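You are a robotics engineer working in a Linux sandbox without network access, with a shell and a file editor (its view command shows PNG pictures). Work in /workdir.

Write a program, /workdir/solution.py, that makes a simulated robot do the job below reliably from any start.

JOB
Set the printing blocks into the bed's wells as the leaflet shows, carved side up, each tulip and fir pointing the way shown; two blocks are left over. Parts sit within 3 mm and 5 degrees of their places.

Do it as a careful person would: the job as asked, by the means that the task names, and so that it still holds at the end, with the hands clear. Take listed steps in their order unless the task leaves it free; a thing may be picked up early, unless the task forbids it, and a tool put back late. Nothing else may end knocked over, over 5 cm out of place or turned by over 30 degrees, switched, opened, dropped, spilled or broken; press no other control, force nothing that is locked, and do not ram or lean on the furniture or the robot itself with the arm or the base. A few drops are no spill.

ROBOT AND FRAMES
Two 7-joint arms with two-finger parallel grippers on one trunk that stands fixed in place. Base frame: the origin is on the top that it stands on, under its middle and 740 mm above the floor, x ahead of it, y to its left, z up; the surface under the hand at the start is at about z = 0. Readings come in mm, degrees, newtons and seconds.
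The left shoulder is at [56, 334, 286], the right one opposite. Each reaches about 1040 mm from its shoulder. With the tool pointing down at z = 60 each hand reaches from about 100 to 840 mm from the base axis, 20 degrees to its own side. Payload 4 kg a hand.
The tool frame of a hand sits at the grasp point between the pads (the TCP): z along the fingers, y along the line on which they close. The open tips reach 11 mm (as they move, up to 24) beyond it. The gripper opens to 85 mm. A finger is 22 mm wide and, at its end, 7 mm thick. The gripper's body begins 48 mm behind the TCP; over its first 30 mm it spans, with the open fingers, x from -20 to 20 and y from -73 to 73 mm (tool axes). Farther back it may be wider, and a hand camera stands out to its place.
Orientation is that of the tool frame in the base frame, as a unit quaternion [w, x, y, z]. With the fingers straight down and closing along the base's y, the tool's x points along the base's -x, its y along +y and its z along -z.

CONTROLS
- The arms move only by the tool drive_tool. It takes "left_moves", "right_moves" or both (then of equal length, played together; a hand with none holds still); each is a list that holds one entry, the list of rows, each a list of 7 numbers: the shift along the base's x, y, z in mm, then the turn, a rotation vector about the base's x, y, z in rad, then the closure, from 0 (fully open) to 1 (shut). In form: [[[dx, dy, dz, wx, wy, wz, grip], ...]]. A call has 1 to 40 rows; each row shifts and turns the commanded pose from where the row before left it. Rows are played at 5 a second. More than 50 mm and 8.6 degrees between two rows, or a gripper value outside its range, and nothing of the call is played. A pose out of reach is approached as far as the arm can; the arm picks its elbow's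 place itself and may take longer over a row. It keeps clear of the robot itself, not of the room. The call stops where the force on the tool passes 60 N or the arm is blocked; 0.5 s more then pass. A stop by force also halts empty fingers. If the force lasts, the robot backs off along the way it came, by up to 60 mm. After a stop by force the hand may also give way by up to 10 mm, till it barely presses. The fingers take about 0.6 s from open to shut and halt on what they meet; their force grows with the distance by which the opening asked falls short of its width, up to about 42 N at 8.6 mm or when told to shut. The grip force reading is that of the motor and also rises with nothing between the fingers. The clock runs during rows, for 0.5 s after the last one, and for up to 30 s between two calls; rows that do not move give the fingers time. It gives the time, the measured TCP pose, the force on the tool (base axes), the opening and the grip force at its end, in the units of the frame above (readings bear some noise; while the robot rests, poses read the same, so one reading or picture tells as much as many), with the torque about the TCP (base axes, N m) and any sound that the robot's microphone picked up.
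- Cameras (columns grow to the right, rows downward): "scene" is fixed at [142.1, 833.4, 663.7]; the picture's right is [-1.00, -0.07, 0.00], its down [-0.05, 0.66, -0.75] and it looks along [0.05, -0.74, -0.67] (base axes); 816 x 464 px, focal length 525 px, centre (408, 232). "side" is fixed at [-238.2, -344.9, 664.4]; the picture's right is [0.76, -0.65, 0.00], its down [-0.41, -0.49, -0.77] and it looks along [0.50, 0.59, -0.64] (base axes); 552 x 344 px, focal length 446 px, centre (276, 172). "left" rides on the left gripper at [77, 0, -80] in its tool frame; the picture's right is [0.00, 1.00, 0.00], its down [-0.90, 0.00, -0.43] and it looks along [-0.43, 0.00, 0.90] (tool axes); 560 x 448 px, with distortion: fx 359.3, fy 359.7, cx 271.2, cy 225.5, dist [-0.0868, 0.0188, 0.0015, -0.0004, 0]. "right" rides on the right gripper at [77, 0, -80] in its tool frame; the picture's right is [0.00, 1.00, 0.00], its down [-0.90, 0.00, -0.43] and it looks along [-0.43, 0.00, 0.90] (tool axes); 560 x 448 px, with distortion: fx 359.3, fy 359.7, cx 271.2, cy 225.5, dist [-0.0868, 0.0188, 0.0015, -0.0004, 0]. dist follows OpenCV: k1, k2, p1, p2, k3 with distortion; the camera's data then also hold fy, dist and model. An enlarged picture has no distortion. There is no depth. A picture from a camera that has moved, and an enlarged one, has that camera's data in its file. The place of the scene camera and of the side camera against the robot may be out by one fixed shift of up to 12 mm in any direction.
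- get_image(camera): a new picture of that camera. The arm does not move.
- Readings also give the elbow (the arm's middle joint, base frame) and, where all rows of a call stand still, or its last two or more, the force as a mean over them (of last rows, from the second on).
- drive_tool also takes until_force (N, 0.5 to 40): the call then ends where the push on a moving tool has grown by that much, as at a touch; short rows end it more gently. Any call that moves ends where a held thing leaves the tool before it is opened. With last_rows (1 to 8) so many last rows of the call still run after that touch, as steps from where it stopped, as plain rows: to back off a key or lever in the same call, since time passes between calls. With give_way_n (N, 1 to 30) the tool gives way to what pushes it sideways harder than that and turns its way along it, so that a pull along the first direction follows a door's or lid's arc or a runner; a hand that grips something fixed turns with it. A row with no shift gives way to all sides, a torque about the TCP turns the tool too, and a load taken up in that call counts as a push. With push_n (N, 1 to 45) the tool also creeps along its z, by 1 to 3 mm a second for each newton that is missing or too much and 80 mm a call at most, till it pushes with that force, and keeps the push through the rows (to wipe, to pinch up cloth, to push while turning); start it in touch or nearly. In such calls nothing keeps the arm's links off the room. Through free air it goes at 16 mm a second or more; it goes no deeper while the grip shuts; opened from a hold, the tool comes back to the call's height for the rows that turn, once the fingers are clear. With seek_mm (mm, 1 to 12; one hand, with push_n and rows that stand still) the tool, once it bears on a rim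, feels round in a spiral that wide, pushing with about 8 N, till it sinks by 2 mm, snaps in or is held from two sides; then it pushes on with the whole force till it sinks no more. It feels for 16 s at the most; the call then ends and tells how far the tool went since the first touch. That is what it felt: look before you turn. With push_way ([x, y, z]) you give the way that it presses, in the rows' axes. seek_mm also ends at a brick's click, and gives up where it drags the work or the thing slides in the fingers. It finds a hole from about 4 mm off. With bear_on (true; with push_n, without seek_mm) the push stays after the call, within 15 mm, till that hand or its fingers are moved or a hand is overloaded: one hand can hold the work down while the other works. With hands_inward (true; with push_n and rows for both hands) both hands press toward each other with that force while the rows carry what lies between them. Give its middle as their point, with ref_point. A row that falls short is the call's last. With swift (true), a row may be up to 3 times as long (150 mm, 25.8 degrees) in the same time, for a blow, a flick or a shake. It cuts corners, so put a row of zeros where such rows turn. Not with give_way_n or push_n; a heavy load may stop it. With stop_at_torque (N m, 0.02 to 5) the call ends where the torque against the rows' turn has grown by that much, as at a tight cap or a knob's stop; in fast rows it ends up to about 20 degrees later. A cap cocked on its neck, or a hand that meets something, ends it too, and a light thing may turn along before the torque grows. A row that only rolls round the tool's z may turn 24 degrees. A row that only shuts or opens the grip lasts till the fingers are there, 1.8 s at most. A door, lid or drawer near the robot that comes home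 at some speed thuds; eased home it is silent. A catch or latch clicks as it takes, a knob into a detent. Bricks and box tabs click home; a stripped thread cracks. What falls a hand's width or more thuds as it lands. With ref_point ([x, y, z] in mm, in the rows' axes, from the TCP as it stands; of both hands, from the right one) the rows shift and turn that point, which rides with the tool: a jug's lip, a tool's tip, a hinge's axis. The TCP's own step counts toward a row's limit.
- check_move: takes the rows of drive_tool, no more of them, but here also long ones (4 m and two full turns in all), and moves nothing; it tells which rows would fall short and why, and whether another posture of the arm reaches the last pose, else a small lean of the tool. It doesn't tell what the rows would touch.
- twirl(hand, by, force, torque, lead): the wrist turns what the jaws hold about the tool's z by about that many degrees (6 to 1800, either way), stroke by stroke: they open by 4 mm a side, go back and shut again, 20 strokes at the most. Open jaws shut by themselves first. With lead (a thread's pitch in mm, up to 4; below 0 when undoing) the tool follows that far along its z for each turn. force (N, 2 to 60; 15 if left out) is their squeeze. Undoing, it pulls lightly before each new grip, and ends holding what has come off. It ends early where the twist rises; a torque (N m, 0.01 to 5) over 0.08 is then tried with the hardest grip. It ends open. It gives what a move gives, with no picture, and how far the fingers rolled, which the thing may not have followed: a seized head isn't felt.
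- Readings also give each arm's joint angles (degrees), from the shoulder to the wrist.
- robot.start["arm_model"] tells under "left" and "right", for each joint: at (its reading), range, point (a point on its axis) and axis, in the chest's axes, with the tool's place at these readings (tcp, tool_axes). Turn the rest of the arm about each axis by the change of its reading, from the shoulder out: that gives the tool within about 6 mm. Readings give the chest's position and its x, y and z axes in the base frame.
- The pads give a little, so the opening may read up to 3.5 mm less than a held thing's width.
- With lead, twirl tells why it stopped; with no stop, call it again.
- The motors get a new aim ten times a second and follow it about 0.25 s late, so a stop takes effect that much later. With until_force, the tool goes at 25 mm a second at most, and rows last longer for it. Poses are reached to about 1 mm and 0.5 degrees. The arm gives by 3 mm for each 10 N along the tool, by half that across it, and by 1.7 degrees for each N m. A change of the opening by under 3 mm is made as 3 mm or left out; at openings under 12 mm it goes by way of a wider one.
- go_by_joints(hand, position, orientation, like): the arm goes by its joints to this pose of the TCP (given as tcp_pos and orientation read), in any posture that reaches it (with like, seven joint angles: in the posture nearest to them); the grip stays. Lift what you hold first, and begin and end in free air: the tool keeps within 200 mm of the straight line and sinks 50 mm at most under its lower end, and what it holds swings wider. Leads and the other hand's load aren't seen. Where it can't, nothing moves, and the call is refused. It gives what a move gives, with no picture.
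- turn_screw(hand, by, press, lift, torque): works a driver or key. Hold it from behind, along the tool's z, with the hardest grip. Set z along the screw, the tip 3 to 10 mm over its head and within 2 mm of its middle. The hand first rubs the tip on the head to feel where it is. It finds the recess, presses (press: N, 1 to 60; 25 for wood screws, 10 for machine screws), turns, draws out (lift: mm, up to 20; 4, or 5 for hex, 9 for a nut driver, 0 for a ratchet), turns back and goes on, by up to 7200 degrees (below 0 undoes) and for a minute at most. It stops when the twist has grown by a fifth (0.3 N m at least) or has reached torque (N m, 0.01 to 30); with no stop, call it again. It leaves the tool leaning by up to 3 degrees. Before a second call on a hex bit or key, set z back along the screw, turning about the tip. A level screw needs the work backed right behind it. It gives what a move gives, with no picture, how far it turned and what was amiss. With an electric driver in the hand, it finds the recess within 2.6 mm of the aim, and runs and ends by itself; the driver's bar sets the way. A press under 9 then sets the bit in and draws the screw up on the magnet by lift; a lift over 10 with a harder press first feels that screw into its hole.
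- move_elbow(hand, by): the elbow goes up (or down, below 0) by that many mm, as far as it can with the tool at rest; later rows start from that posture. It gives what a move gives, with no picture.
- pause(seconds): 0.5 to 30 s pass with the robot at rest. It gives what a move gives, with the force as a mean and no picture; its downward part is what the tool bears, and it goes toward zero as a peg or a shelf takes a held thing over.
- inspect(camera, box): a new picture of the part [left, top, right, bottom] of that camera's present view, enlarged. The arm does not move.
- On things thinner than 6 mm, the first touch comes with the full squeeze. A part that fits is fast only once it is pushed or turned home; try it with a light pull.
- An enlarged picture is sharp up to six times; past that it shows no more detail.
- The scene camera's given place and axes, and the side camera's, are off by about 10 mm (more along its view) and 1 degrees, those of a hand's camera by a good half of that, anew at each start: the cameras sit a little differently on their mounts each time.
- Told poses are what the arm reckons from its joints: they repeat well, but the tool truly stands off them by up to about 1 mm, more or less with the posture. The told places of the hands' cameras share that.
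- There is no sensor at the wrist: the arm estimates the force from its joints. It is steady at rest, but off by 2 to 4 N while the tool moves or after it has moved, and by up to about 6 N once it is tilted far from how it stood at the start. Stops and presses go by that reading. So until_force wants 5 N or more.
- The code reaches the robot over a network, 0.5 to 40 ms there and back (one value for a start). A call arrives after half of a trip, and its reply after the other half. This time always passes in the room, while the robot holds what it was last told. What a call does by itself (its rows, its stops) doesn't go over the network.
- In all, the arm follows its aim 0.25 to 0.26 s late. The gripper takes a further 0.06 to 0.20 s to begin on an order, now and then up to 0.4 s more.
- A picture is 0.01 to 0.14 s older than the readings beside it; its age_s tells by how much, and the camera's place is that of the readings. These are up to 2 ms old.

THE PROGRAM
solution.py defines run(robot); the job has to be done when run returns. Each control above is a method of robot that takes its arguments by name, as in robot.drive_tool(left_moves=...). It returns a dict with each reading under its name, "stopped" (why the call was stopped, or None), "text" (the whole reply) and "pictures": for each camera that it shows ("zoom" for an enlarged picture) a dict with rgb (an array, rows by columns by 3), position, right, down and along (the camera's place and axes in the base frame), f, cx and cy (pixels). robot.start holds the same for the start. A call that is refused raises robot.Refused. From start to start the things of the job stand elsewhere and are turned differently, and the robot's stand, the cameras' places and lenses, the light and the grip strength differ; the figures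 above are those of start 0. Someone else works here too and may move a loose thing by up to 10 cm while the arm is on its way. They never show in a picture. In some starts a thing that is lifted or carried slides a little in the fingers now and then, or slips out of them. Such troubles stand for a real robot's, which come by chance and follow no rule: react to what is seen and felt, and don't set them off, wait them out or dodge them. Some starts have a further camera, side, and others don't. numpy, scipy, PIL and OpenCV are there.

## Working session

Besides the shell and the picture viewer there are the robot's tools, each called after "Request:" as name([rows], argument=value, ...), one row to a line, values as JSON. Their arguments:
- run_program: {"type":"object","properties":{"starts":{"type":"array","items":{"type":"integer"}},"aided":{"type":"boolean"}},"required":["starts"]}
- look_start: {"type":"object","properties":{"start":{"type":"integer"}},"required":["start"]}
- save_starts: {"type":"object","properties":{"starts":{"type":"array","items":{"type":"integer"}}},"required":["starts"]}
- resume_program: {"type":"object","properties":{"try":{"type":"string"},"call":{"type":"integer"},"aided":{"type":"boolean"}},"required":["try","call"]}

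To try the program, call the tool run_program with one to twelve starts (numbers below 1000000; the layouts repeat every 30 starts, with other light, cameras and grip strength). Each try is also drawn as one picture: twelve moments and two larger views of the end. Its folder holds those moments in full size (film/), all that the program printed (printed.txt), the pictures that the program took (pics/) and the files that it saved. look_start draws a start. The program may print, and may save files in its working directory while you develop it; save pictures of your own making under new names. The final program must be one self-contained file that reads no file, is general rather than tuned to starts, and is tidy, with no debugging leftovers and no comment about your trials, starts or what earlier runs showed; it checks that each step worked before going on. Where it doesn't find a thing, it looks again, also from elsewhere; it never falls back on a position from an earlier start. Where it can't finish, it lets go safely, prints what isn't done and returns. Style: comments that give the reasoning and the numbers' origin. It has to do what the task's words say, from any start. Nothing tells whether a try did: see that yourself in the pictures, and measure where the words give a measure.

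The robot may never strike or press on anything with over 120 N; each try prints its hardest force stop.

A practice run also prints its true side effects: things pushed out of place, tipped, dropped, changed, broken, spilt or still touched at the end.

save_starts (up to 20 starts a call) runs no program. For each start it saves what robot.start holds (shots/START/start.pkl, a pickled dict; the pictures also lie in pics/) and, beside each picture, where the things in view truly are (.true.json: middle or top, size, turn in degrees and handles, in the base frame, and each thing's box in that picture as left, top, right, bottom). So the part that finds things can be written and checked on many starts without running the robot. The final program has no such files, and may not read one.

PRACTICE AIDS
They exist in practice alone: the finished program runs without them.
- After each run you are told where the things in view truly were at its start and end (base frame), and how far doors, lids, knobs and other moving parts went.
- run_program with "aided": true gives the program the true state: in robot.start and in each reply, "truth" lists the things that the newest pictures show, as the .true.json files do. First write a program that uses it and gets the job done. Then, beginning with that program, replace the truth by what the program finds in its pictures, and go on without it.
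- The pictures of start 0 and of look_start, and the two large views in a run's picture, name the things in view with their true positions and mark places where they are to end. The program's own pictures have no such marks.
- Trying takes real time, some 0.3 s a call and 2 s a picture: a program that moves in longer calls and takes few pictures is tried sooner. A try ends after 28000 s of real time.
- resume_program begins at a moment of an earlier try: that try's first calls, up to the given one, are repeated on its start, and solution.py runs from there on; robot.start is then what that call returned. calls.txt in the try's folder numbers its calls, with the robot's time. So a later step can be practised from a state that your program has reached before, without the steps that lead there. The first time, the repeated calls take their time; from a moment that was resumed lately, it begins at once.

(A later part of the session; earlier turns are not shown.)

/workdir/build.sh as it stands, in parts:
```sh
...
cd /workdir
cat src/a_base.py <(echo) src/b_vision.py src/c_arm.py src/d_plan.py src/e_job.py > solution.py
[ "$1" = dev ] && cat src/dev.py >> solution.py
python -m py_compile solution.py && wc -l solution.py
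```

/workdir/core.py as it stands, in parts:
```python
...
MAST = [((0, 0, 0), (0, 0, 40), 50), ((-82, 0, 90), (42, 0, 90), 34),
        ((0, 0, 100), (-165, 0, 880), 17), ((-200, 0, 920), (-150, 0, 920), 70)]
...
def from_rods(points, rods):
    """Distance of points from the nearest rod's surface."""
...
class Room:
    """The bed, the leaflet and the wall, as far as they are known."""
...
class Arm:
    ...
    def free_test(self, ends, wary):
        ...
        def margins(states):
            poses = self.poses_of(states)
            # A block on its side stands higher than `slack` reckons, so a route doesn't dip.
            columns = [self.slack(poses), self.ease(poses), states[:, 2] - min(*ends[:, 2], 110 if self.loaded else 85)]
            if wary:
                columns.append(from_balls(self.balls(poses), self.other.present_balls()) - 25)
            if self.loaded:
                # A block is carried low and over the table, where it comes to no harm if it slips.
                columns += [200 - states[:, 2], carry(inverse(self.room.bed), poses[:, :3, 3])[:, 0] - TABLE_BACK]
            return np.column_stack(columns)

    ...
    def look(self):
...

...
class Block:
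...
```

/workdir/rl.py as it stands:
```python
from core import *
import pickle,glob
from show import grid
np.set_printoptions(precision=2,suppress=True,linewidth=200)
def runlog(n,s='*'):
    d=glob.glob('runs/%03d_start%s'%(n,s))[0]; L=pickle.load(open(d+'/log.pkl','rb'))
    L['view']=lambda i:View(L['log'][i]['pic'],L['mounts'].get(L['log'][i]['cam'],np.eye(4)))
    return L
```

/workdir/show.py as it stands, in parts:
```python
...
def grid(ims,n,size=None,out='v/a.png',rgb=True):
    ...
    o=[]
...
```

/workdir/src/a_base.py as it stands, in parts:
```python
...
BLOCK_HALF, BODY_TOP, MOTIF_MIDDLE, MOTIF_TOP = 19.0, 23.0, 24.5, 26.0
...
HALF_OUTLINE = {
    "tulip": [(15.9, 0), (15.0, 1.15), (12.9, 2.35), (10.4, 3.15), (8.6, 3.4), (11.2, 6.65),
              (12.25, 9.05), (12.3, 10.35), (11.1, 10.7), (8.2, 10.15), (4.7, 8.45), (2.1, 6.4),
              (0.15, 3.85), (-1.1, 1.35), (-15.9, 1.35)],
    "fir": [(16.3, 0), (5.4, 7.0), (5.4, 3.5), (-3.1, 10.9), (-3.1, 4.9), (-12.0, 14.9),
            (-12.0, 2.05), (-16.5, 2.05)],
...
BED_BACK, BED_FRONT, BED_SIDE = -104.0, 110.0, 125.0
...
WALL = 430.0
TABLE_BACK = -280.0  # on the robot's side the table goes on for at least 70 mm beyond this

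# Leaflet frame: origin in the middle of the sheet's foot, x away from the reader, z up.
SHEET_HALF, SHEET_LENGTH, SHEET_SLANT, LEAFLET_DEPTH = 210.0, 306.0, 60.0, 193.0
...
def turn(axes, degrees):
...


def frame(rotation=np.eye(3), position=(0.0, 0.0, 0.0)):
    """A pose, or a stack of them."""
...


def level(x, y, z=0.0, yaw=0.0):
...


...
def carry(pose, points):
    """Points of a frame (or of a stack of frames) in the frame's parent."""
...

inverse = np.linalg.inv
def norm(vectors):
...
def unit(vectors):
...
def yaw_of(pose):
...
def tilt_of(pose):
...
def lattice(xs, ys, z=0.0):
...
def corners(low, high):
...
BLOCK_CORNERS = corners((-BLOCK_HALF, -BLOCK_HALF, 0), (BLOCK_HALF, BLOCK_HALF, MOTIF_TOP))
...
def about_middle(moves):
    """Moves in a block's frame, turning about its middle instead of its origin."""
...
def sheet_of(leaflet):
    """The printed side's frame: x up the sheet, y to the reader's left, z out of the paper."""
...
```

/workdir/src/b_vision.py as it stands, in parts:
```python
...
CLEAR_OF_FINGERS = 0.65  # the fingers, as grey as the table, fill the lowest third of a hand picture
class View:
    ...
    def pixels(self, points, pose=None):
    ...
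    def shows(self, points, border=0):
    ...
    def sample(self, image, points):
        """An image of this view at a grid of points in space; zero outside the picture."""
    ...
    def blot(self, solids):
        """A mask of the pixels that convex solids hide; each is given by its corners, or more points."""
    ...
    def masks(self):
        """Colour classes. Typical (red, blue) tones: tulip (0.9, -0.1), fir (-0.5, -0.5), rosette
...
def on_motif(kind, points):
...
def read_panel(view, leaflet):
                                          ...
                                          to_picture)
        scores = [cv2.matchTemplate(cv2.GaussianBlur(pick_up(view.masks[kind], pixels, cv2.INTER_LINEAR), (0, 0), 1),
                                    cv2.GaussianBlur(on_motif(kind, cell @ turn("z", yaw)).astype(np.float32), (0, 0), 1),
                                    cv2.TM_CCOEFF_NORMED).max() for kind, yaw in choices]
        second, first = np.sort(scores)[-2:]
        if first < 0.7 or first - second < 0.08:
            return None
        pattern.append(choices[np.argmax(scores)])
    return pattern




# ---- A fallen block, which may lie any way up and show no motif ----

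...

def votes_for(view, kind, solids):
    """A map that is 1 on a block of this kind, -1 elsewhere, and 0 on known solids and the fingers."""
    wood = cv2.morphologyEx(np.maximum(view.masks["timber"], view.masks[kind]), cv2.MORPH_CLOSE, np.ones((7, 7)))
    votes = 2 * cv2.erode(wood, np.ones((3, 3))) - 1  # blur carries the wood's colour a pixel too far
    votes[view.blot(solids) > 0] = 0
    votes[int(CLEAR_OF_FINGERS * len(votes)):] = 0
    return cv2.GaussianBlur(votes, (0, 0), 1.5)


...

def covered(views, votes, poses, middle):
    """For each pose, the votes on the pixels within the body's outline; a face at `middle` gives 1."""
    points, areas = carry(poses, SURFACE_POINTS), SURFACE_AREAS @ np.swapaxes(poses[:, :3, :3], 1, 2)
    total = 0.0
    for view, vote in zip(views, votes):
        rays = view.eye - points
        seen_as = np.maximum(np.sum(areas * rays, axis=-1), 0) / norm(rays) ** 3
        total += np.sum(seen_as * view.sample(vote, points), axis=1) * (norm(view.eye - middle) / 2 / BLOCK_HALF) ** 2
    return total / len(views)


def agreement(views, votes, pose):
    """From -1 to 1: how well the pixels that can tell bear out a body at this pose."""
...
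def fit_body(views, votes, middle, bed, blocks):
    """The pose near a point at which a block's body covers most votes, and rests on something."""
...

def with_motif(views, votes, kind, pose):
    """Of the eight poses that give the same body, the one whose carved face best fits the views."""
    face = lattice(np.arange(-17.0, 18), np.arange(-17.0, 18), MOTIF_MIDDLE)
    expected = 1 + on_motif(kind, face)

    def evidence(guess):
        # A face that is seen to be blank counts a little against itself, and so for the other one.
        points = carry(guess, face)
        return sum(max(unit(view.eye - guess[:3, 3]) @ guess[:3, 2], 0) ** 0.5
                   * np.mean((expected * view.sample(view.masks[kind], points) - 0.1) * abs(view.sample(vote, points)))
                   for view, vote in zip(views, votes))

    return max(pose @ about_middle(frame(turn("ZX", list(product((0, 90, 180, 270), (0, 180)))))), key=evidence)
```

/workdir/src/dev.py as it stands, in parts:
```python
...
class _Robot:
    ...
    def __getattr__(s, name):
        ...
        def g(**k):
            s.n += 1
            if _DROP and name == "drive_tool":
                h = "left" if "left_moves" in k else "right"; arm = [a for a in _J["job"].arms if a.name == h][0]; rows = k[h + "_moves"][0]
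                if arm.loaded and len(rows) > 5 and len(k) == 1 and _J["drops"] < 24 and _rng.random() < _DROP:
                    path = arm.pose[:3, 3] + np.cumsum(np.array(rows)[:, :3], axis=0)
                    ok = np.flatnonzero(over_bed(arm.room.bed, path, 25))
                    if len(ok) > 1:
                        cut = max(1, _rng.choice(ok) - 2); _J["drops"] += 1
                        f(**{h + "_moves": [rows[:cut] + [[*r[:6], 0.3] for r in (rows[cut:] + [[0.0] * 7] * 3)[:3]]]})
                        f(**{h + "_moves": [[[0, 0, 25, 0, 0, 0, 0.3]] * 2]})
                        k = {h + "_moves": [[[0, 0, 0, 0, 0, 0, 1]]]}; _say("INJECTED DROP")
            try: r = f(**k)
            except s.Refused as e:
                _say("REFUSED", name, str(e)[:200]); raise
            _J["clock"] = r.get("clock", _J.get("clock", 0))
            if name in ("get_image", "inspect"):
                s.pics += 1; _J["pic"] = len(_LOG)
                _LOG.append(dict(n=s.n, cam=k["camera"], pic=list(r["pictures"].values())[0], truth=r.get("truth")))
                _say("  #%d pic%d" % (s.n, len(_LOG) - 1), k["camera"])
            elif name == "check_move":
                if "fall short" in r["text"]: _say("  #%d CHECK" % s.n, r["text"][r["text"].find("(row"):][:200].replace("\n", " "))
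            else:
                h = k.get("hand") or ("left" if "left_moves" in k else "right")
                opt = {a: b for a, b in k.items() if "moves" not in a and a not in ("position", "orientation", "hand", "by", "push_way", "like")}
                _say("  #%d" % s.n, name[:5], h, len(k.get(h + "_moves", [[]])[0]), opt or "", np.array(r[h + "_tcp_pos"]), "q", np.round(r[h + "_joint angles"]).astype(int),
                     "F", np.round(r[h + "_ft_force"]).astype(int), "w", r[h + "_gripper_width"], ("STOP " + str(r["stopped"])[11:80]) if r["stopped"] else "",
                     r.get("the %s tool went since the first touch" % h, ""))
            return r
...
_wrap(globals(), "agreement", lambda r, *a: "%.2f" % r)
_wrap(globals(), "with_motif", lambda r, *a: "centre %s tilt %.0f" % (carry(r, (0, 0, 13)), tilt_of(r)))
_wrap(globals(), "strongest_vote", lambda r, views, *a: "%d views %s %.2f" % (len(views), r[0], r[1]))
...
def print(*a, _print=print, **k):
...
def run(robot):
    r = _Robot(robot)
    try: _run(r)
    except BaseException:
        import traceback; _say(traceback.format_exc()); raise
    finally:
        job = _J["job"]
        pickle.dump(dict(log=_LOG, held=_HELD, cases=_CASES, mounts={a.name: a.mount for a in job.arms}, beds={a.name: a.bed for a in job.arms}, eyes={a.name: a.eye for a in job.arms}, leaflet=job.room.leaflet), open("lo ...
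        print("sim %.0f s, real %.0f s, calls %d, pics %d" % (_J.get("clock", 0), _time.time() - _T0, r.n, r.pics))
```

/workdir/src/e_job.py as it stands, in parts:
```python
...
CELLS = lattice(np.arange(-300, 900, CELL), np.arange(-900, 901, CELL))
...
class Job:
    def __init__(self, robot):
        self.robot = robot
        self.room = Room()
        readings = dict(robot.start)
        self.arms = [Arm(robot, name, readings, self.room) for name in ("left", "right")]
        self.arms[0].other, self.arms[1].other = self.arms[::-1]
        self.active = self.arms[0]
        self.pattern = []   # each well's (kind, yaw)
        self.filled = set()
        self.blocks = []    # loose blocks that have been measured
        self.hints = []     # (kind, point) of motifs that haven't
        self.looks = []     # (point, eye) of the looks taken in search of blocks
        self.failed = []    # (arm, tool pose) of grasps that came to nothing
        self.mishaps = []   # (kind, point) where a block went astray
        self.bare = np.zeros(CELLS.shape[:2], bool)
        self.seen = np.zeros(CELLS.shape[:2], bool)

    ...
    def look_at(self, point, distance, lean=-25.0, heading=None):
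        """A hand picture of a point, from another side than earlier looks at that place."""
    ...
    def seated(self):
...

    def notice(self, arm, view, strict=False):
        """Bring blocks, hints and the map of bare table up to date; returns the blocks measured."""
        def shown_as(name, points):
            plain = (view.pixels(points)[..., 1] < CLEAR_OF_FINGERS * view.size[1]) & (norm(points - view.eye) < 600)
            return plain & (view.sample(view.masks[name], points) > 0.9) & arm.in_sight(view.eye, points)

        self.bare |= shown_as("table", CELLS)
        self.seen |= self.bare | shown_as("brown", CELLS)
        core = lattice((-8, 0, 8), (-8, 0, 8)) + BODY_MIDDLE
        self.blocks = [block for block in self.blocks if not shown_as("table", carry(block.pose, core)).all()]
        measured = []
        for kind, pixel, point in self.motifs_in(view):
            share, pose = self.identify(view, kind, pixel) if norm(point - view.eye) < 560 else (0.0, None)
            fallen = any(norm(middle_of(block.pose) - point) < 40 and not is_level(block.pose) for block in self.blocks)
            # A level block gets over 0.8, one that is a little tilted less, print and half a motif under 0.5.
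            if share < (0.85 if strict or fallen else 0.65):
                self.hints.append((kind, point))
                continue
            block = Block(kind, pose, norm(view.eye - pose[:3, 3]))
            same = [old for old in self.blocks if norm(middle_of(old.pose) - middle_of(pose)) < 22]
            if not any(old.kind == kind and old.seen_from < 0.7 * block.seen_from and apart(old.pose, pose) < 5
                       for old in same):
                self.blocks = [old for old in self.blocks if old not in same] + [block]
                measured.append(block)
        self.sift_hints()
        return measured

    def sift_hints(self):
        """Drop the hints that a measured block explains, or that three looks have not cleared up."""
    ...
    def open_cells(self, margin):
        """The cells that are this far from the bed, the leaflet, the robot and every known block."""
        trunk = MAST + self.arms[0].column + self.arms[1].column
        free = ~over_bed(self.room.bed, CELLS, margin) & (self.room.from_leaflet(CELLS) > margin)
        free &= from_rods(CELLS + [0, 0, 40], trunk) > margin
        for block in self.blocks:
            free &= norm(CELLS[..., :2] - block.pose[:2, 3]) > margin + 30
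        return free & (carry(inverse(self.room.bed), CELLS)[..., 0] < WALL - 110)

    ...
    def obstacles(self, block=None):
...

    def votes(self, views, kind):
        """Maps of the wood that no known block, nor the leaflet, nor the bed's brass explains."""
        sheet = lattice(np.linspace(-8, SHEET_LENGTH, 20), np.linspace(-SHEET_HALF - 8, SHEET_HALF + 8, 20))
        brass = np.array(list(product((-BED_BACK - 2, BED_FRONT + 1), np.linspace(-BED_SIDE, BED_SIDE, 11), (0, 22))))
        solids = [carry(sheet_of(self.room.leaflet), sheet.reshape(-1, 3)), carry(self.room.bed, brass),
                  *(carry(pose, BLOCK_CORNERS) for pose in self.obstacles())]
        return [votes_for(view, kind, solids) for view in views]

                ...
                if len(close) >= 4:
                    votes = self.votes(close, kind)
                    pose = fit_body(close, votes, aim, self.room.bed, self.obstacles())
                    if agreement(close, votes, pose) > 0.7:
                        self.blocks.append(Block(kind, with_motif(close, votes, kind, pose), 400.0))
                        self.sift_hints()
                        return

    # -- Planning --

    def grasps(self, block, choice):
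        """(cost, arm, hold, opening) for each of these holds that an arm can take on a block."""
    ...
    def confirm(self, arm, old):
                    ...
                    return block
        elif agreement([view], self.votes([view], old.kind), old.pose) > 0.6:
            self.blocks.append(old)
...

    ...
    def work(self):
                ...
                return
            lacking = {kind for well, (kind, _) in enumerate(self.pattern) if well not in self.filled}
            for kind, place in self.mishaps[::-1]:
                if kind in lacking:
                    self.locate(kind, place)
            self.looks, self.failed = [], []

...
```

View /workdir/v/a.png

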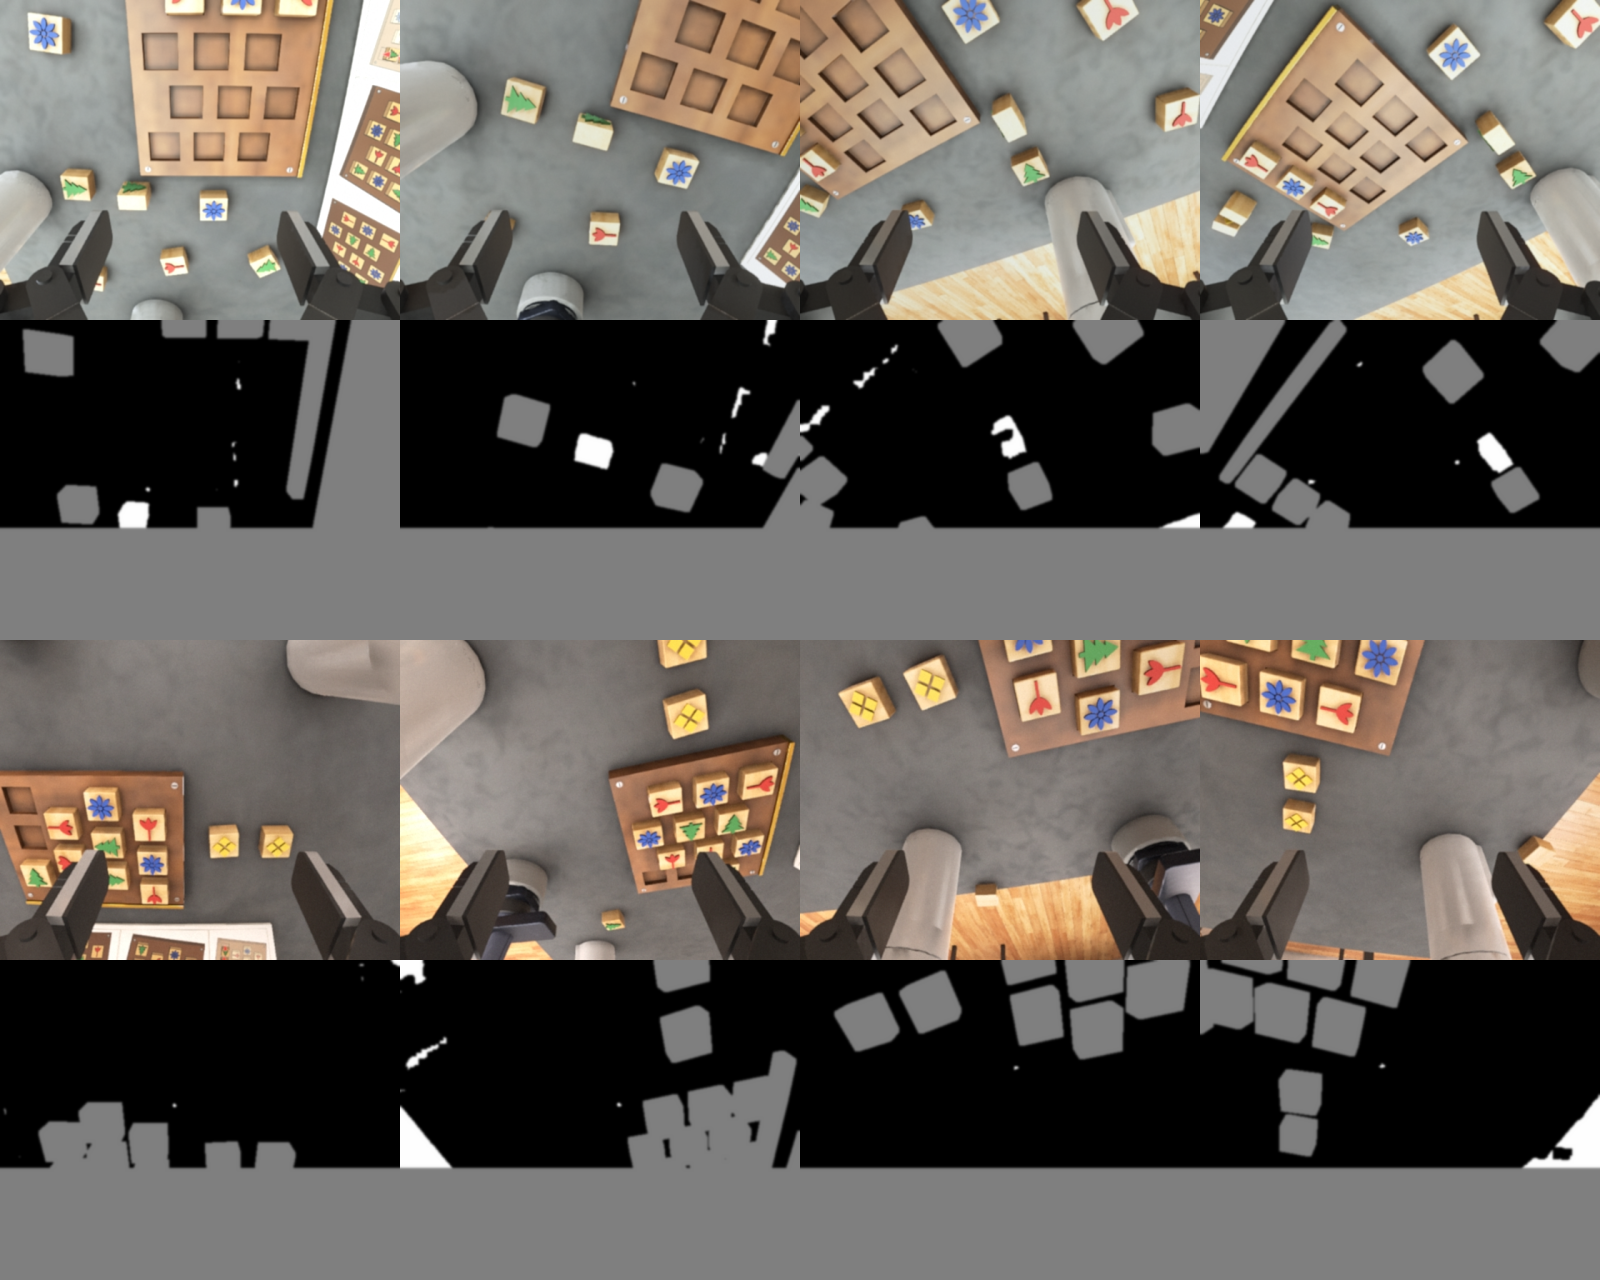

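```bash
cd /workdir && cat > t16.py <<'EOF'
from rl import *
ims=[]
for n,s in ((11,5),(11,3),(11,8),(10,16)):
    L=runlog(n,s); bed=L['beds']['left']
    g=carry(bed,lattice(np.arange(600,-700,-3.0),np.arange(900,-900,-3.0)))
    acc=[]
    for i,e in enumerate(L['log'][:150]):
        if e['cam'] in('left','right') and 'dist' in e['pic']:
            v=L['view'](i); im=v.sample(v.rgb,g).astype(np.float32)
            ok=v.shows(g)&(v.pixels(g)[...,1]<285)|v.shows(g)&(abs(v.pixels(g)[...,0]-271)<60); im[~ok]=np.nan; acc.append(im[:,:,:])
    import warnings; warnings.simplefilter('ignore')
    m=np.nan_to_num(np.nanmedian(np.array(acc[::2]),axis=0)).astype(np.uint8).copy()
    for x in (-350,-400): cv2.line(m,(0,int((600-x)/3)),(600,int((600-x)/3)),(255,0,0),1)
    ims.append(m); print(s,bed[:2,3],yaw_of(bed))
grid(ims,2)
EOF
python t16.py
```

```text
5 [305.08  50.17] 0.039222220000148425
3 [391.41 243.86] -45.06421500608641
8 [ 392.06 -243.25] 45.35178282212009
16 [304.97  49.86] 0.02102247177102122
```

View /workdir/v/a.png

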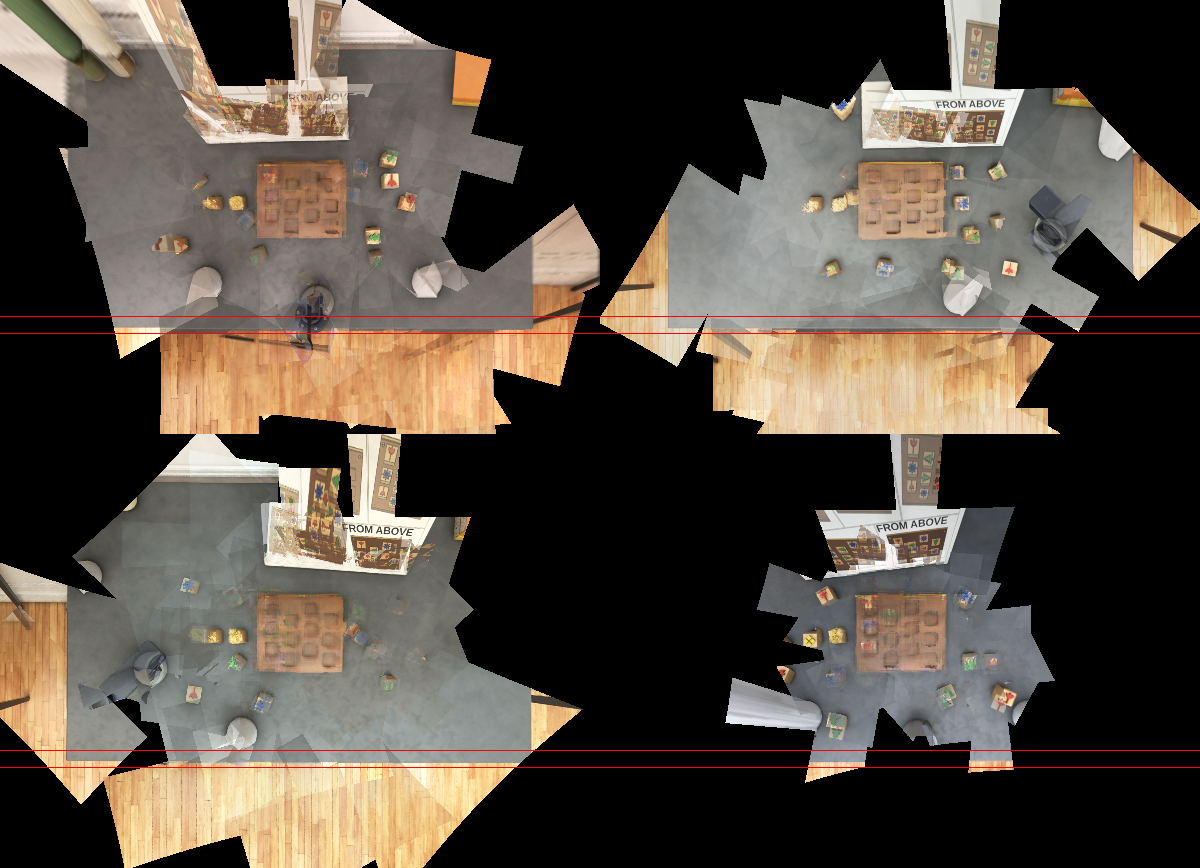

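```bash
cd /workdir && cp -r src src_012b && python - <<'EOF'
s=open('src/a_base.py').read()
s=s.replace('''TABLE_BACK = -280.0  # on the robot's side the table goes on for at least 70 mm beyond this
''','''TABLE_BACK, TABLE_SIDE = -385.0, 700.0  # the table's edges on the robot's side, and left and right
''')
open('src/a_base.py','w').write(s)

s=open('src/c_arm.py').read()
s=s.replace('''                # A block is carried low and over the table, where it comes to no harm if it slips.
                columns += [200 - states[:, 2], carry(inverse(self.room.bed), poses[:, :3, 3])[:, 0] - TABLE_BACK]''',
'''                # A block is carried low and well inside the table, where it comes to no harm if it slips.
                depth = carry(inverse(self.room.bed), poses[:, :3, 3])[:, 0]
                columns += [200 - states[:, 2], depth - TABLE_BACK - 105]''')
open('src/c_arm.py','w').write(s)

s=open('src/b_vision.py').read()
old=s[s.index('def votes_for('):s.index('def covered(')]
new='''def votes_for(view, table, solids):
    """A map that is 1 on a block and -1 on anything else, or 0 where the picture can't tell.

    That is on known solids, the fingers and white sheen, and off the table, where the floor is of wood.
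    """
    wood = np.max([view.masks[name] for name in ("timber", *HALF_OUTLINE)], axis=0)
    # Blur carries the wood's colour a pixel too far.
    wood = cv2.erode(cv2.morphologyEx(wood, cv2.MORPH_CLOSE, np.ones((7, 7))), np.ones((3, 3)))
    votes = np.where(wood > 0, 1, view.masks["white"] - 1) * view.blot([table]) * (1 - view.blot(solids))
    votes[int(CLEAR_OF_FINGERS * len(votes)):] = 0
    return cv2.GaussianBlur(votes, (0, 0), 1.5)


def strongest_vote(views, votes, place):
    """The point near a place at which the views most agree on a block, and their summed vote there."""
    steps = np.arange(-200.0, 201, 5)
    grid = np.vstack([lattice(place[0] + steps, place[1] + steps, z) for z in range(12, 60, 7)])
    total = sum(view.sample(cv2.GaussianBlur(vote, (0, 0), 7), grid) for view, vote in zip(views, votes))
    # One view leaves the height open; the slight bias then picks a middling one.
    best = np.unravel_index((total - 0.005 * abs(grid[..., 2] - 25)).argmax(), total.shape)
    return grid[best], total[best]


'''
s=s.replace(old,new)
old=s[s.index('def with_motif('):]
new='''def with_motif(views, votes, body, sought):
    """The kind, and which of a body's eight poses, best explain the motif seen; if none is, `sought`."""
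    face = lattice(np.arange(-17.0, 18), np.arange(-17.0, 18), MOTIF_MIDDLE)

    def evidence(guess):
        # A face that is seen to be blank counts a little against itself, and so for the other one.
        kind, pose = guess
        points, expected = carry(pose, face), 1 + on_motif(kind, face)
        return 0.03 * (kind == sought) + sum(
            max(unit(view.eye - pose[:3, 3]) @ pose[:3, 2], 0) ** 0.5
            * np.mean((expected * view.sample(view.masks[kind], points) - 0.1) * abs(view.sample(vote, points)))
            for view, vote in zip(views, votes))

    turns = about_middle(frame(turn("ZX", list(product((0, 90, 180, 270), (0, 180))))))
    return max(product(HALF_OUTLINE, body @ turns), key=evidence)
'''
s=s.replace(old,new)
s=s.replace('''    return pattern




# ---- A fallen''','''    return pattern


# ---- A fallen''')
open('src/b_vision.py','w').write(s)

s=open('src/e_job.py').read()
s=s.replace("def notice(self, arm, view, strict=False):","def notice(self, arm, view, astray=None):")
s=s.replace('''        """Bring blocks, hints and the map of bare table up to date; returns the blocks measured."""''','''        """Bring blocks, hints and the map of bare table up to date; returns the blocks measured.

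        A block of the kind that is `astray` may be tilted, so it has to fit better to count as level.
        """''')
s=s.replace("if share < (0.85 if strict or fallen else 0.65):","if share < (0.85 if kind == astray or fallen else 0.65):")
old=s[s.index("    def votes(self, views, kind):"):s.index("    # -- Planning --")]
new='''    def votes(self, views):
        """Maps of the wood that no known block, nor the leaflet, nor the bed's brass explains."""
        table = lattice(np.linspace(TABLE_BACK + 15, WALL, 30), np.linspace(15 - TABLE_SIDE, TABLE_SIDE - 15, 50))
        sheet = lattice(np.linspace(-8, SHEET_LENGTH, 20), np.linspace(-SHEET_HALF - 8, SHEET_HALF + 8, 20))
        brass = np.array(list(product((-BED_BACK - 2, BED_FRONT + 1), np.linspace(-BED_SIDE, BED_SIDE, 11), (0, 22))))
        solids = [carry(sheet_of(self.room.leaflet), sheet), carry(self.room.bed, brass),
                  *(carry(pose, BLOCK_CORNERS) for pose in self.obstacles())]
        solids += [np.linspace(start, end, 12)[:, None] + 0.8 * radius * corners((-1, -1, 0), (1, 1, 0))
                   for start, end, radius in self.trunk]
        return [votes_for(view, carry(self.room.bed, table), solids) for view in views]

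    def fallen_at(self, point, views, sought):
        """The block whose body fills the unexplained wood at a point, or None if the views don't settle it."""
        views = [view for view in views
                 if view.shows(point, 20) and view.pixels(point)[1] < CLEAR_OF_FINGERS * view.size[1]]
        if len(views) < 4:
            return None
        votes = self.votes(views)
        body = fit_body(views, votes, point, self.room.bed, self.obstacles())
        # A true fit gets about 0.95. Sheen lowers that, but more views leave less room for a false one.
        if agreement(views, votes, body) < 1.0 - 0.04 * len(views):
            return None
        return Block(*with_motif(views, votes, body, sought), 400.0)

    def locate(self, kind, place):
        """Find a block that has gone astray near a place: by its motif if level, else by its outline."""
        self.looks = [look for look in self.looks if norm(look[0] - place) > 200]
        self.seen &= norm(CELLS - place) > 150
        known, views, aim = self.count(kind), [], None
        for _ in range(9):
            with suppress(Trouble):
                views.append(self.look_at(place, 320, 0) if aim is None else self.look_at(aim, 260, 0))
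                self.notice(self.active, views[-1], astray=kind)
                aim, strength = strongest_vote(views, self.votes(views), place)
                if strength < 0.25 + 0.15 * len(views):
                    aim = None
                elif block := self.fallen_at(aim, views, kind):
                    self.blocks.append(block)
                    self.sift_hints()
                    aim = None
                if aim is None and len(views) >= (2 if self.count(kind) > known else 6):
                    return

    def count(self, kind):
        """How many blocks of a kind are known, loose or seated."""
        return (sum(block.kind == kind for block in self.blocks)
                + sum(self.pattern[well][0] == kind for well in self.filled))

'''
s=s.replace(old,new)
s=s.replace('''        trunk = MAST + self.arms[0].column + self.arms[1].column
        free = ~over_bed''','''        free = ~over_bed''')
s=s.replace("free &= from_rods(CELLS + [0, 0, 40], trunk) > margin","free &= from_rods(CELLS + [0, 0, 40], self.trunk) > margin")
s=s.replace('''        self.active = self.arms[0]
''','''        self.active = self.arms[0]
        self.trunk = MAST + self.arms[0].column + self.arms[1].column
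''')
s=s.replace("agreement([view], self.votes([view], old.kind), old.pose)","agreement([view], self.votes([view]), old.pose)")
s=s.replace('''            lacking = {kind for well, (kind, _) in enumerate(self.pattern) if well not in self.filled}
            for kind, place in self.mishaps[::-1]:
                if kind in lacking:
                    self.locate(kind, place)
''','''            for kind, place in self.mishaps[::-1]:
                if self.count(kind) < sum(wanted == kind for wanted, _ in self.pattern):
                    self.locate(kind, place)
''')
open('src/e_job.py','w').write(s)

s=open('src/dev.py').read()
s=s.replace('''lambda r, *a: "centre %s tilt %.0f" % (carry(r, (0, 0, 13)), tilt_of(r)))''','''lambda r, *a: "%s centre %s tilt %.0f" % (r[0], carry(r[1], (0, 0, 13)), tilt_of(r[1])))''')
s=s.replace('''            s.n += 1
''','''            s.n += 1
            if _J.get("clock", 0) > 1300: raise SystemError("time cap")
''')
s=s.replace('''    except BaseException:''','''    except SystemError:
        print("time cap")
    except BaseException:''')
s=s.replace('_J["drops"] < 24','_J["drops"] < 8')
open('src/dev.py','w').write(s)
EOF
./build.sh && cp solution.py core.py
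cat > t15.py <<'EOF'
# replay logged locate cases: strongest vote and body fit against the truth
from rl import *
import sys,time
class J(Job):
    def __init__(s,L,case,truth):
        s.room=Room(); s.room.bed=L['beds']['left']; s.room.leaflet=L['leaflet']; s.filled=set(); s.pattern=[]
        s.trunk=MAST+[((60,y,0),(60,y,286),46) for y in(330,-330)]
        s.blocks=[Block('x',level(*t['centre'][:2],t['centre'][2]-13,t['yaw']),0) for t in truth if t['tilt']<4]+[Block('x',p,0) for p in case['seated']]
def truth_of(L,case):
    T={}
    for i in case['pics']:
        for t in L['log'][i]['truth']:
            if 'block' in t['name']: T[tuple(np.round(np.array(t['centre'])/8))]=t
    return list(T.values())
ims=[]
for n,s in ((12,3),(12,5),(12,8),(12,19)):
    L=runlog(n,s)
    for case in L['cases'][:22]:
        if not case['pics']: continue
        T=truth_of(L,case); job=J(L,case,T); vs=[L['view'](i) for i in case['pics']]
        bad=[t for t in T if t['tilt']>=4 and norm(np.array(t['centre'])-case['place'])<230]
        st=[strongest_vote(vs[:k],job.votes(vs[:k]),case['place']) for k in range(1,min(len(vs),4)+1)]
        aim=st[-1][0]; line='%d %s %s true %s votes %s'%(s,case['pics'][0],case['kind'],[(t['name'][0],t['centre'],t['tilt']) for t in bad],np.array([v for _,v in st]))
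        if st[-1][1]>0.25+0.15*len(st):
            b=job.fallen_at(aim,vs[:5],case['kind']); line+=' -> %s'%aim
            if b: line+=' %s %s t%.0f ag %.2f'%(b.kind,carry(b.pose,(0,0,13)).round(),tilt_of(b.pose),agreement(vs[:5],job.votes(vs[:5]),b.pose))
        print(line,flush=True)
EOF
timeout 550 python t15.py
```

```text
1868 solution.py
3 17 tulip true [] votes [0.   0.   0.16 0.16]
3 26 tulip true [('l', [568.0, 334.0, 19.0], 90)] votes [0.99 1.98 2.98 3.98] -> [566.7 332.4  26. ] lozenge [567. 334.  20.] t90 ag 0.99
3 32 tulip true [('l', [568.0, 334.0, 19.0], 90), ('l', [597.0, 384.0, 19.0], 90)] votes [0.99 1.98 2.97 3.97] -> [601.  381.8  26. ] lozenge [597. 383.  19.] t92 ag 0.99
3 38 tulip true [('l', [568.0, 334.0, 19.0], 90), ('l', [597.0, 384.0, 19.0], 90)] votes [0.98 1.98 2.97 3.96] -> [567.7 332.9  26. ] lozenge [567. 333.  19.] t86 ag 0.97
3 44 tulip true [('l', [626.0, 280.0, 13.0], 180), ('l', [597.0, 384.0, 19.0], 90)] votes [1.   2.   2.99 3.99] -> [624.4 279.1  26. ] tulip [626. 279.  14.] t176 ag 1.00
3 50 tulip true [('l', [599.0, 384.0, 19.0], 90), ('l', [541.0, 419.0, 19.0], 90)] votes [0.99 1.99 2.96 3.86] -> [602.9 377.1  12. ] lozenge [598. 383.  19.] t91 ag 0.99
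3 59 fir true [('l', [541.0, 419.0, 19.0], 90), ('l', [599.0, 384.0, 19.0], 90)] votes [0.99 1.98 2.97 3.97] -> [536.9 416.7  26. ] lozenge [540. 419.  19.] t94 ag 0.98
3 65 fir true [('l', [600.0, 385.0, 19.0], 90), ('l', [574.0, 356.0, 19.0], 90)] votes [0.99 1.98 2.97 3.97] -> [600.1 381.4  26. ] lozenge [599. 383.  19.] t89 ag 0.99
3 74 fir true [('f', [201.0, 215.0, 19.0], 90)] votes [0.97 1.96 2.67 3.56] -> [199.  216.3  26. ] fir [201. 216.  20.] t90 ag 0.94
3 82 fir true [('f', [453.0, 166.0, 36.0], 170), ('f', [201.0, 215.0, 19.0], 90), ('l', [574.0, 356.0, 19.0], 90)] votes [1.   1.99 2.98 3.98] -> [567.6 357.8  19. ] lozenge [573. 356.  19.] t87 ag 0.98
3 89 fir true [] votes [0.99 1.98 2.9  3.89] -> [601.2 382.7  26. ] lozenge [599. 383.  19.] t90 ag 0.99
3 97 fir true [] votes [0.99 1.98 2.97 3.99] -> [601.1 301.8  19. ] lozenge [600. 298.  13.] t3 ag 0.98
3 103 fir true [] votes [1.   2.   2.99 3.98] -> [542.7 366.6  26. ] lozenge [544. 366.  20.] t89 ag 0.99
3 112 fir true [] votes [0.99 1.7  2.53 2.86] -> [499.2 421.6  19. ] fir [512. 421.  13.] t176 ag 0.98
3 120 fir true [('f', [453.0, 166.0, 36.0], 170), ('l', [542.0, 364.0, 19.0], 90), ('l', [617.0, 279.0, 19.0], 90)] votes [0.99 1.99 2.96 3.96] -> [617.5 277.7  26. ] lozenge [617. 279.  20.] t87 ag 0.98
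3 126 fir true [('l', [542.0, 362.0, 51.0], 180), ('l', [543.0, 365.0, 19.0], 90)] votes [1. 2. 3. 4.] -> [540.6 362.3  26. ] fir [541. 362.  44.] t133 ag 0.96
3 132 fir true [('l', [605.0, 308.0, 19.0], 90), ('l', [542.0, 366.0, 19.0], 90)] votes [0.99 1.99 2.98 3.98] -> [607.7 306.2  26. ] lozenge [604. 307.  19.] t88 ag 0.99
3 137 fir true [('f', [453.0, 166.0, 36.0], 170), ('l', [605.0, 308.0, 19.0], 90), ('l', [542.0, 366.0, 19.0], 90)] votes [0.98 1.98 2.98 3.97] -> [539.  365.2  26. ] lozenge [541. 366.  20.] t86 ag 0.97
3 143 fir true [] votes [1.   1.98 1.98 2.78] -> [444.2 171.9  26. ]
3 151 fir true [] votes [1.   2.   2.99 3.99] -> [658.9 362.3  26. ] fir [660. 360.  13.] t174 ag 1.00
3 157 fir true [] votes [1. 2. 3. 4.] -> [543.4 367.7  26. ] lozenge [545. 369.  27.] t100 ag 0.96
3 168 rosette true [] votes [1.   2.   2.98 3.98] -> [594.9 293.1  26. ] rosette [596. 294.  13.] t179 ag 0.99
5 14 rosette true [] votes [0. 0.]
5 17 rosette true [('r', [334.0, -102.0, 19.0], 90)] votes [0.77 1.66 2.66 3.64] -> [334.4 -97.5  19. ] rosette [ 334. -102.   22.] t89 ag 0.96
5 27 tulip true [] votes [0. 0.]
5 33 fir true [] votes [0.   0.44]
5 42 rosette true [] votes [0. 0.]
5 48 rosette true [] votes [0. 0.]
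5 66 rosette true [] votes [0. 0.]
5 69 rosette true [('r', [163.0, 281.0, 19.0], 90)] votes [0.   0.98 1.98 2.93] -> [161.5 283.2  26. ] rosette [163. 281.  21.] t92 ag 0.92
5 75 rosette true [] votes [0. 0. 0. 0.]
5 127 rosette true [] votes [0.26 0.26 0.26 0.26]
5 131 rosette true [] votes [0. 0. 0. 0.]
5 135 rosette true [] votes [0. 0. 0. 0.]
5 139 rosette true [] votes [0. 0. 0. 0.]
5 143 rosette true [] votes [0. 0. 0. 0.]
5 147 rosette true [] votes [0. 0. 0. 0.]
5 151 rosette true [] votes [0. 0. 0. 0.]
5 164 rosette true [] votes [0.   0.   0.   0.27]
5 169 rosette true [] votes [0. 0. 0. 0.]
5 173 rosette true [] votes [0. 0. 0. 0.]
5 177 rosette true [] votes [0. 0. 0. 0.]
5 181 rosette true [] votes [0. 0. 0. 0.]
5 185 rosette true [] votes [0.   0.   0.   0.07]
8 11 tulip true [] votes [0. 0.]
8 14 tulip true [] votes [0. 0.]
8 17 tulip true [('t', [459.0, -211.0, 38.0], 71)] votes [1.   1.99 2.98 3.93] -> [ 454.8 -214.5   26. ] tulip [ 460. -211.   38.] t72 ag 0.98
8 24 tulip true [] votes [0.  0.5]
8 42 rosette true [('r', [542.0, -376.0, 19.0], 90)] votes [1.   1.98 2.97 3.97] -> [ 539.7 -375.7   26. ] rosette [ 542. -376.   19.] t88 ag 0.96
8 59 tulip true [('t', [558.0, -333.0, 19.0], 90)] votes [0.99 1.94 2.93 3.93] -> [ 559.4 -332.5   26. ] tulip [ 559. -333.   20.] t88 ag 0.98
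19 11 tulip true [] votes [0. 0.]
19 21 tulip true [] votes [1.   2.   2.99 3.98] -> [311.5 -69.   26. ] lozenge [310. -67.  16.] t2 ag 0.99
19 26 tulip true [] votes [1.   1.99 2.99 3.98] -> [305.6 -65.1  26. ] tulip [306. -66.  14.] t177 ag 0.99
19 31 tulip true [('t', [476.0, -99.0, 19.0], 90)] votes [0.98 1.97 2.95 3.89] -> [477.3 -99.5  19. ] tulip [476. -99.  21.] t88 ag 0.99
19 36 tulip true [('t', [476.0, -127.0, 19.0], 90)] votes [0.98 1.95 2.94 3.93] -> [ 476.1 -127.8   26. ] tulip [ 476. -127.   21.] t90 ag 0.92
19 43 tulip true [] votes [0.   0.53]
19 52 fir true [('f', [559.0, -310.0, 19.0], 90)] votes [0.85 1.82 2.81 3.79] -> [ 561.2 -307.    12. ] fir [ 560. -310.   20.] t88 ag 0.99
19 65 rosette true [('r', [601.0, -268.0, 19.0], 90)] votes [0.91 1.89 2.88 3.87] -> [ 601.8 -263.1   26. ] rosette [ 601. -268.   20.] t88 ag 0.96
19 72 rosette true [('r', [568.0, -303.0, 19.0], 90)] votes [1.   1.99 2.97 3.97] -> [ 567.7 -298.9   26. ] rosette [ 568. -302.   20.] t88 ag 0.97
19 80 rosette true [('r', [474.0, -293.0, 33.0], 180)] votes [1. 2. 3. 4.] -> [ 475.1 -290.7   26. ] rosette [ 474. -292.   33.] t179 ag 0.99
19 85 rosette true [('r', [518.0, -385.0, 13.0], 180)] votes [1.   2.   2.99 3.98] -> [ 519.4 -382.    26. ] rosette [ 518. -384.   13.] t175 ag 0.97
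19 91 rosette true [('r', [599.0, -302.0, 19.0], 90)] votes [0.97 1.96 2.95 3.92] -> [ 601.5 -303.8   26. ] rosette [ 599. -301.   20.] t90 ag 0.95
19 98 rosette true [] votes [0. 0.]
19 101 rosette true [] votes [0.49 0.49]
19 109 tulip true [] votes [0. 0.]
19 112 tulip true [('t', [523.0, -414.0, 19.0], 90)] votes [0.99 1.95 2.94 3.94] -> [ 524.2 -411.1   26. ] tulip [ 523. -414.   19.] t87 ag 0.96
19 119 tulip true [] votes [0. 0.]
19 136 fir true [] votes [0. 0.]
19 139 fir true [] votes [0.59 1.59 2.58 3.55] -> [ 233.1 -340.1   12. ] fir [ 224. -338.   14.] t172 ag 0.96
19 145 fir true [('f', [177.0, -267.0, 19.0], 90)] votes [0.97 1.94 2.94 3.89] -> [ 176.3 -266.    26. ] fir [ 178. -268.   19.] t90 ag 0.99
```

```bash
cd /workdir && cat > t17.py <<'EOF'
from rl import *
L=runlog(12,19); ims=[];ms=[]
for i in list(range(21,25))+list(range(26,30)):
    v=L['view'](i); q=v.pixels(np.array([309,-67,14.])).astype(int); cut=lambda a:cv2.copyMakeBorder(a,60,60,60,60,cv2.BORDER_CONSTANT)[q[1]:q[1]+120,q[0]:q[0]+120]
    ims.append(cut(v.rgb)); ms.append(cut((v.masks['lozenge']*160+v.masks['timber']*80).astype(np.uint8)))
    print(i,[round(float(np.median(cut(t.astype(np.float32))[55:65,55:65])),2) for t in v.tones],np.median(cut(v.rgb)[55:65,55:65],axis=(0,1)))
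grid(ims+ms,8,(180,180))
EOF
python t17.py; grep -E "LOCATE|with_motif|agreement|plan_for|PRINT|INJECTED" runs/012_start19/dev.txt | awk '$1>90 && $1<230' | cut -c1-200
```

```text
21 [0.07, -0.17, 2.05] [255. 248. 209.]
22 [0.07, -0.13, 2.06] [245. 238. 208.]
23 [0.05, -0.12, 2.16] [250. 231. 196.]
24 [0.04, -0.18, 2.27] [255. 237. 188.]
26 [-0.01, -0.12, 2.05] [255. 249. 211.]
27 [0.04, -0.09, 1.92] [254. 238. 208.]
28 [0.02, -0.12, 2.12] [255. 243. 206.]
29 [0.04, -0.12, 2.16] [255. 237. 201.]
  99.4 plan_for well 2 tulip cost 17 right from (379.6 -16.9 -0.0 y127.4 t0.0) to (303.7 -213.9 12.0 y-134.9 t0.0) st [ 44. 447.  33.  -7.  -0.  -0.] open 56
 108.3 INJECTED DROP
 113.5 PRINT Looking for the tulip block, as it slipped out of the fingers.
 114.6 LOCATE tulip [ 321.5 -189.     0. ]
 130.6 agreement 0.98
 130.6 with_motif centre [310.5 -66.5  12.6] tilt 179
 130.6 LOCATED ['t(310.3 -66.5 25.6 y-65.5 t178.8)'] TRUTH []
 130.6 plan_for well 2 tulip cost 141 left from (310.3 -66.5 25.6 y-65.5 t178.8) to (189.9 -144.3 22.4 y-60.0 t98.0) st [-82. 483.  32. -73.  38.   0.] open 56
 137.0 agreement 1.00
 142.6 PRINT Looking for the tulip block, as it slipped out of the fingers.
 143.7 LOCATE tulip [300.6 -70.1   0. ]
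 159.3 agreement 0.98
 159.3 with_motif centre [306.3 -65.8  13. ] tilt 177
 159.3 LOCATED ['t(305.7 -65.9 26.0 y-154.7 t177.5)'] TRUTH []
 159.3 plan_for well 2 tulip cost 149 left from (305.7 -65.9 26.0 y-154.7 t177.5) to (350.1 -5.7 22.4 y-150.0 t98.0) st [-37. 518.  33.  62.  35.  -1.] open 56
 167.0 agreement 1.00
 174.4 PRINT Trying another way, as the left arm found no way.
 174.4 INJECTED DROP
 179.7 PRINT Looking for the tulip block, as it slipped out of the fingers.
 180.8 LOCATE tulip [ 352.3 -124.5    0. ]
 194.1 agreement 0.98
 194.1 with_motif centre [476.2 -99.4  20.2] tilt 88
 194.1 LOCATED ['t(484.7 -89.6 19.8 y-41.4 t88.2)'] TRUTH [([476.0, -99.0, 19.0], 90)]
 194.1 plan_for well 2 tulip cost 61 left from (484.7 -89.6 19.8 y-41.4 t88.2) to (301.4 -30.0 2.3 y-90.0 t7.0) st [-64. 646.  34. -68.  36.  -1.] open 56
 200.8 agreement 1.00
 206.6 INJECTED DROP
 210.7 PRINT Looking for the tulip block, as it slipped out of the fingers.
 211.8 LOCATE tulip [ 451.1 -157.8    0. ]
 228.0 agreement 0.92
 228.0 with_motif centre [ 476.1 -127.4   20.6] tilt 90
 228.0 LOCATED ['t(484.5 -117.5 20.7 y-40.4 t90.2)'] TRUTH [([476.0, -127.0, 19.0], 90)]
 228.0 plan_for well 2 tulip cost 68 right from (484.5 -117.5 20.7 y-40.4 t90.2) to (333.8 -23.4 12.6 y-30.0 t41.5) st [ 19. 371.  36.  30. -19.   0.] open 56
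```

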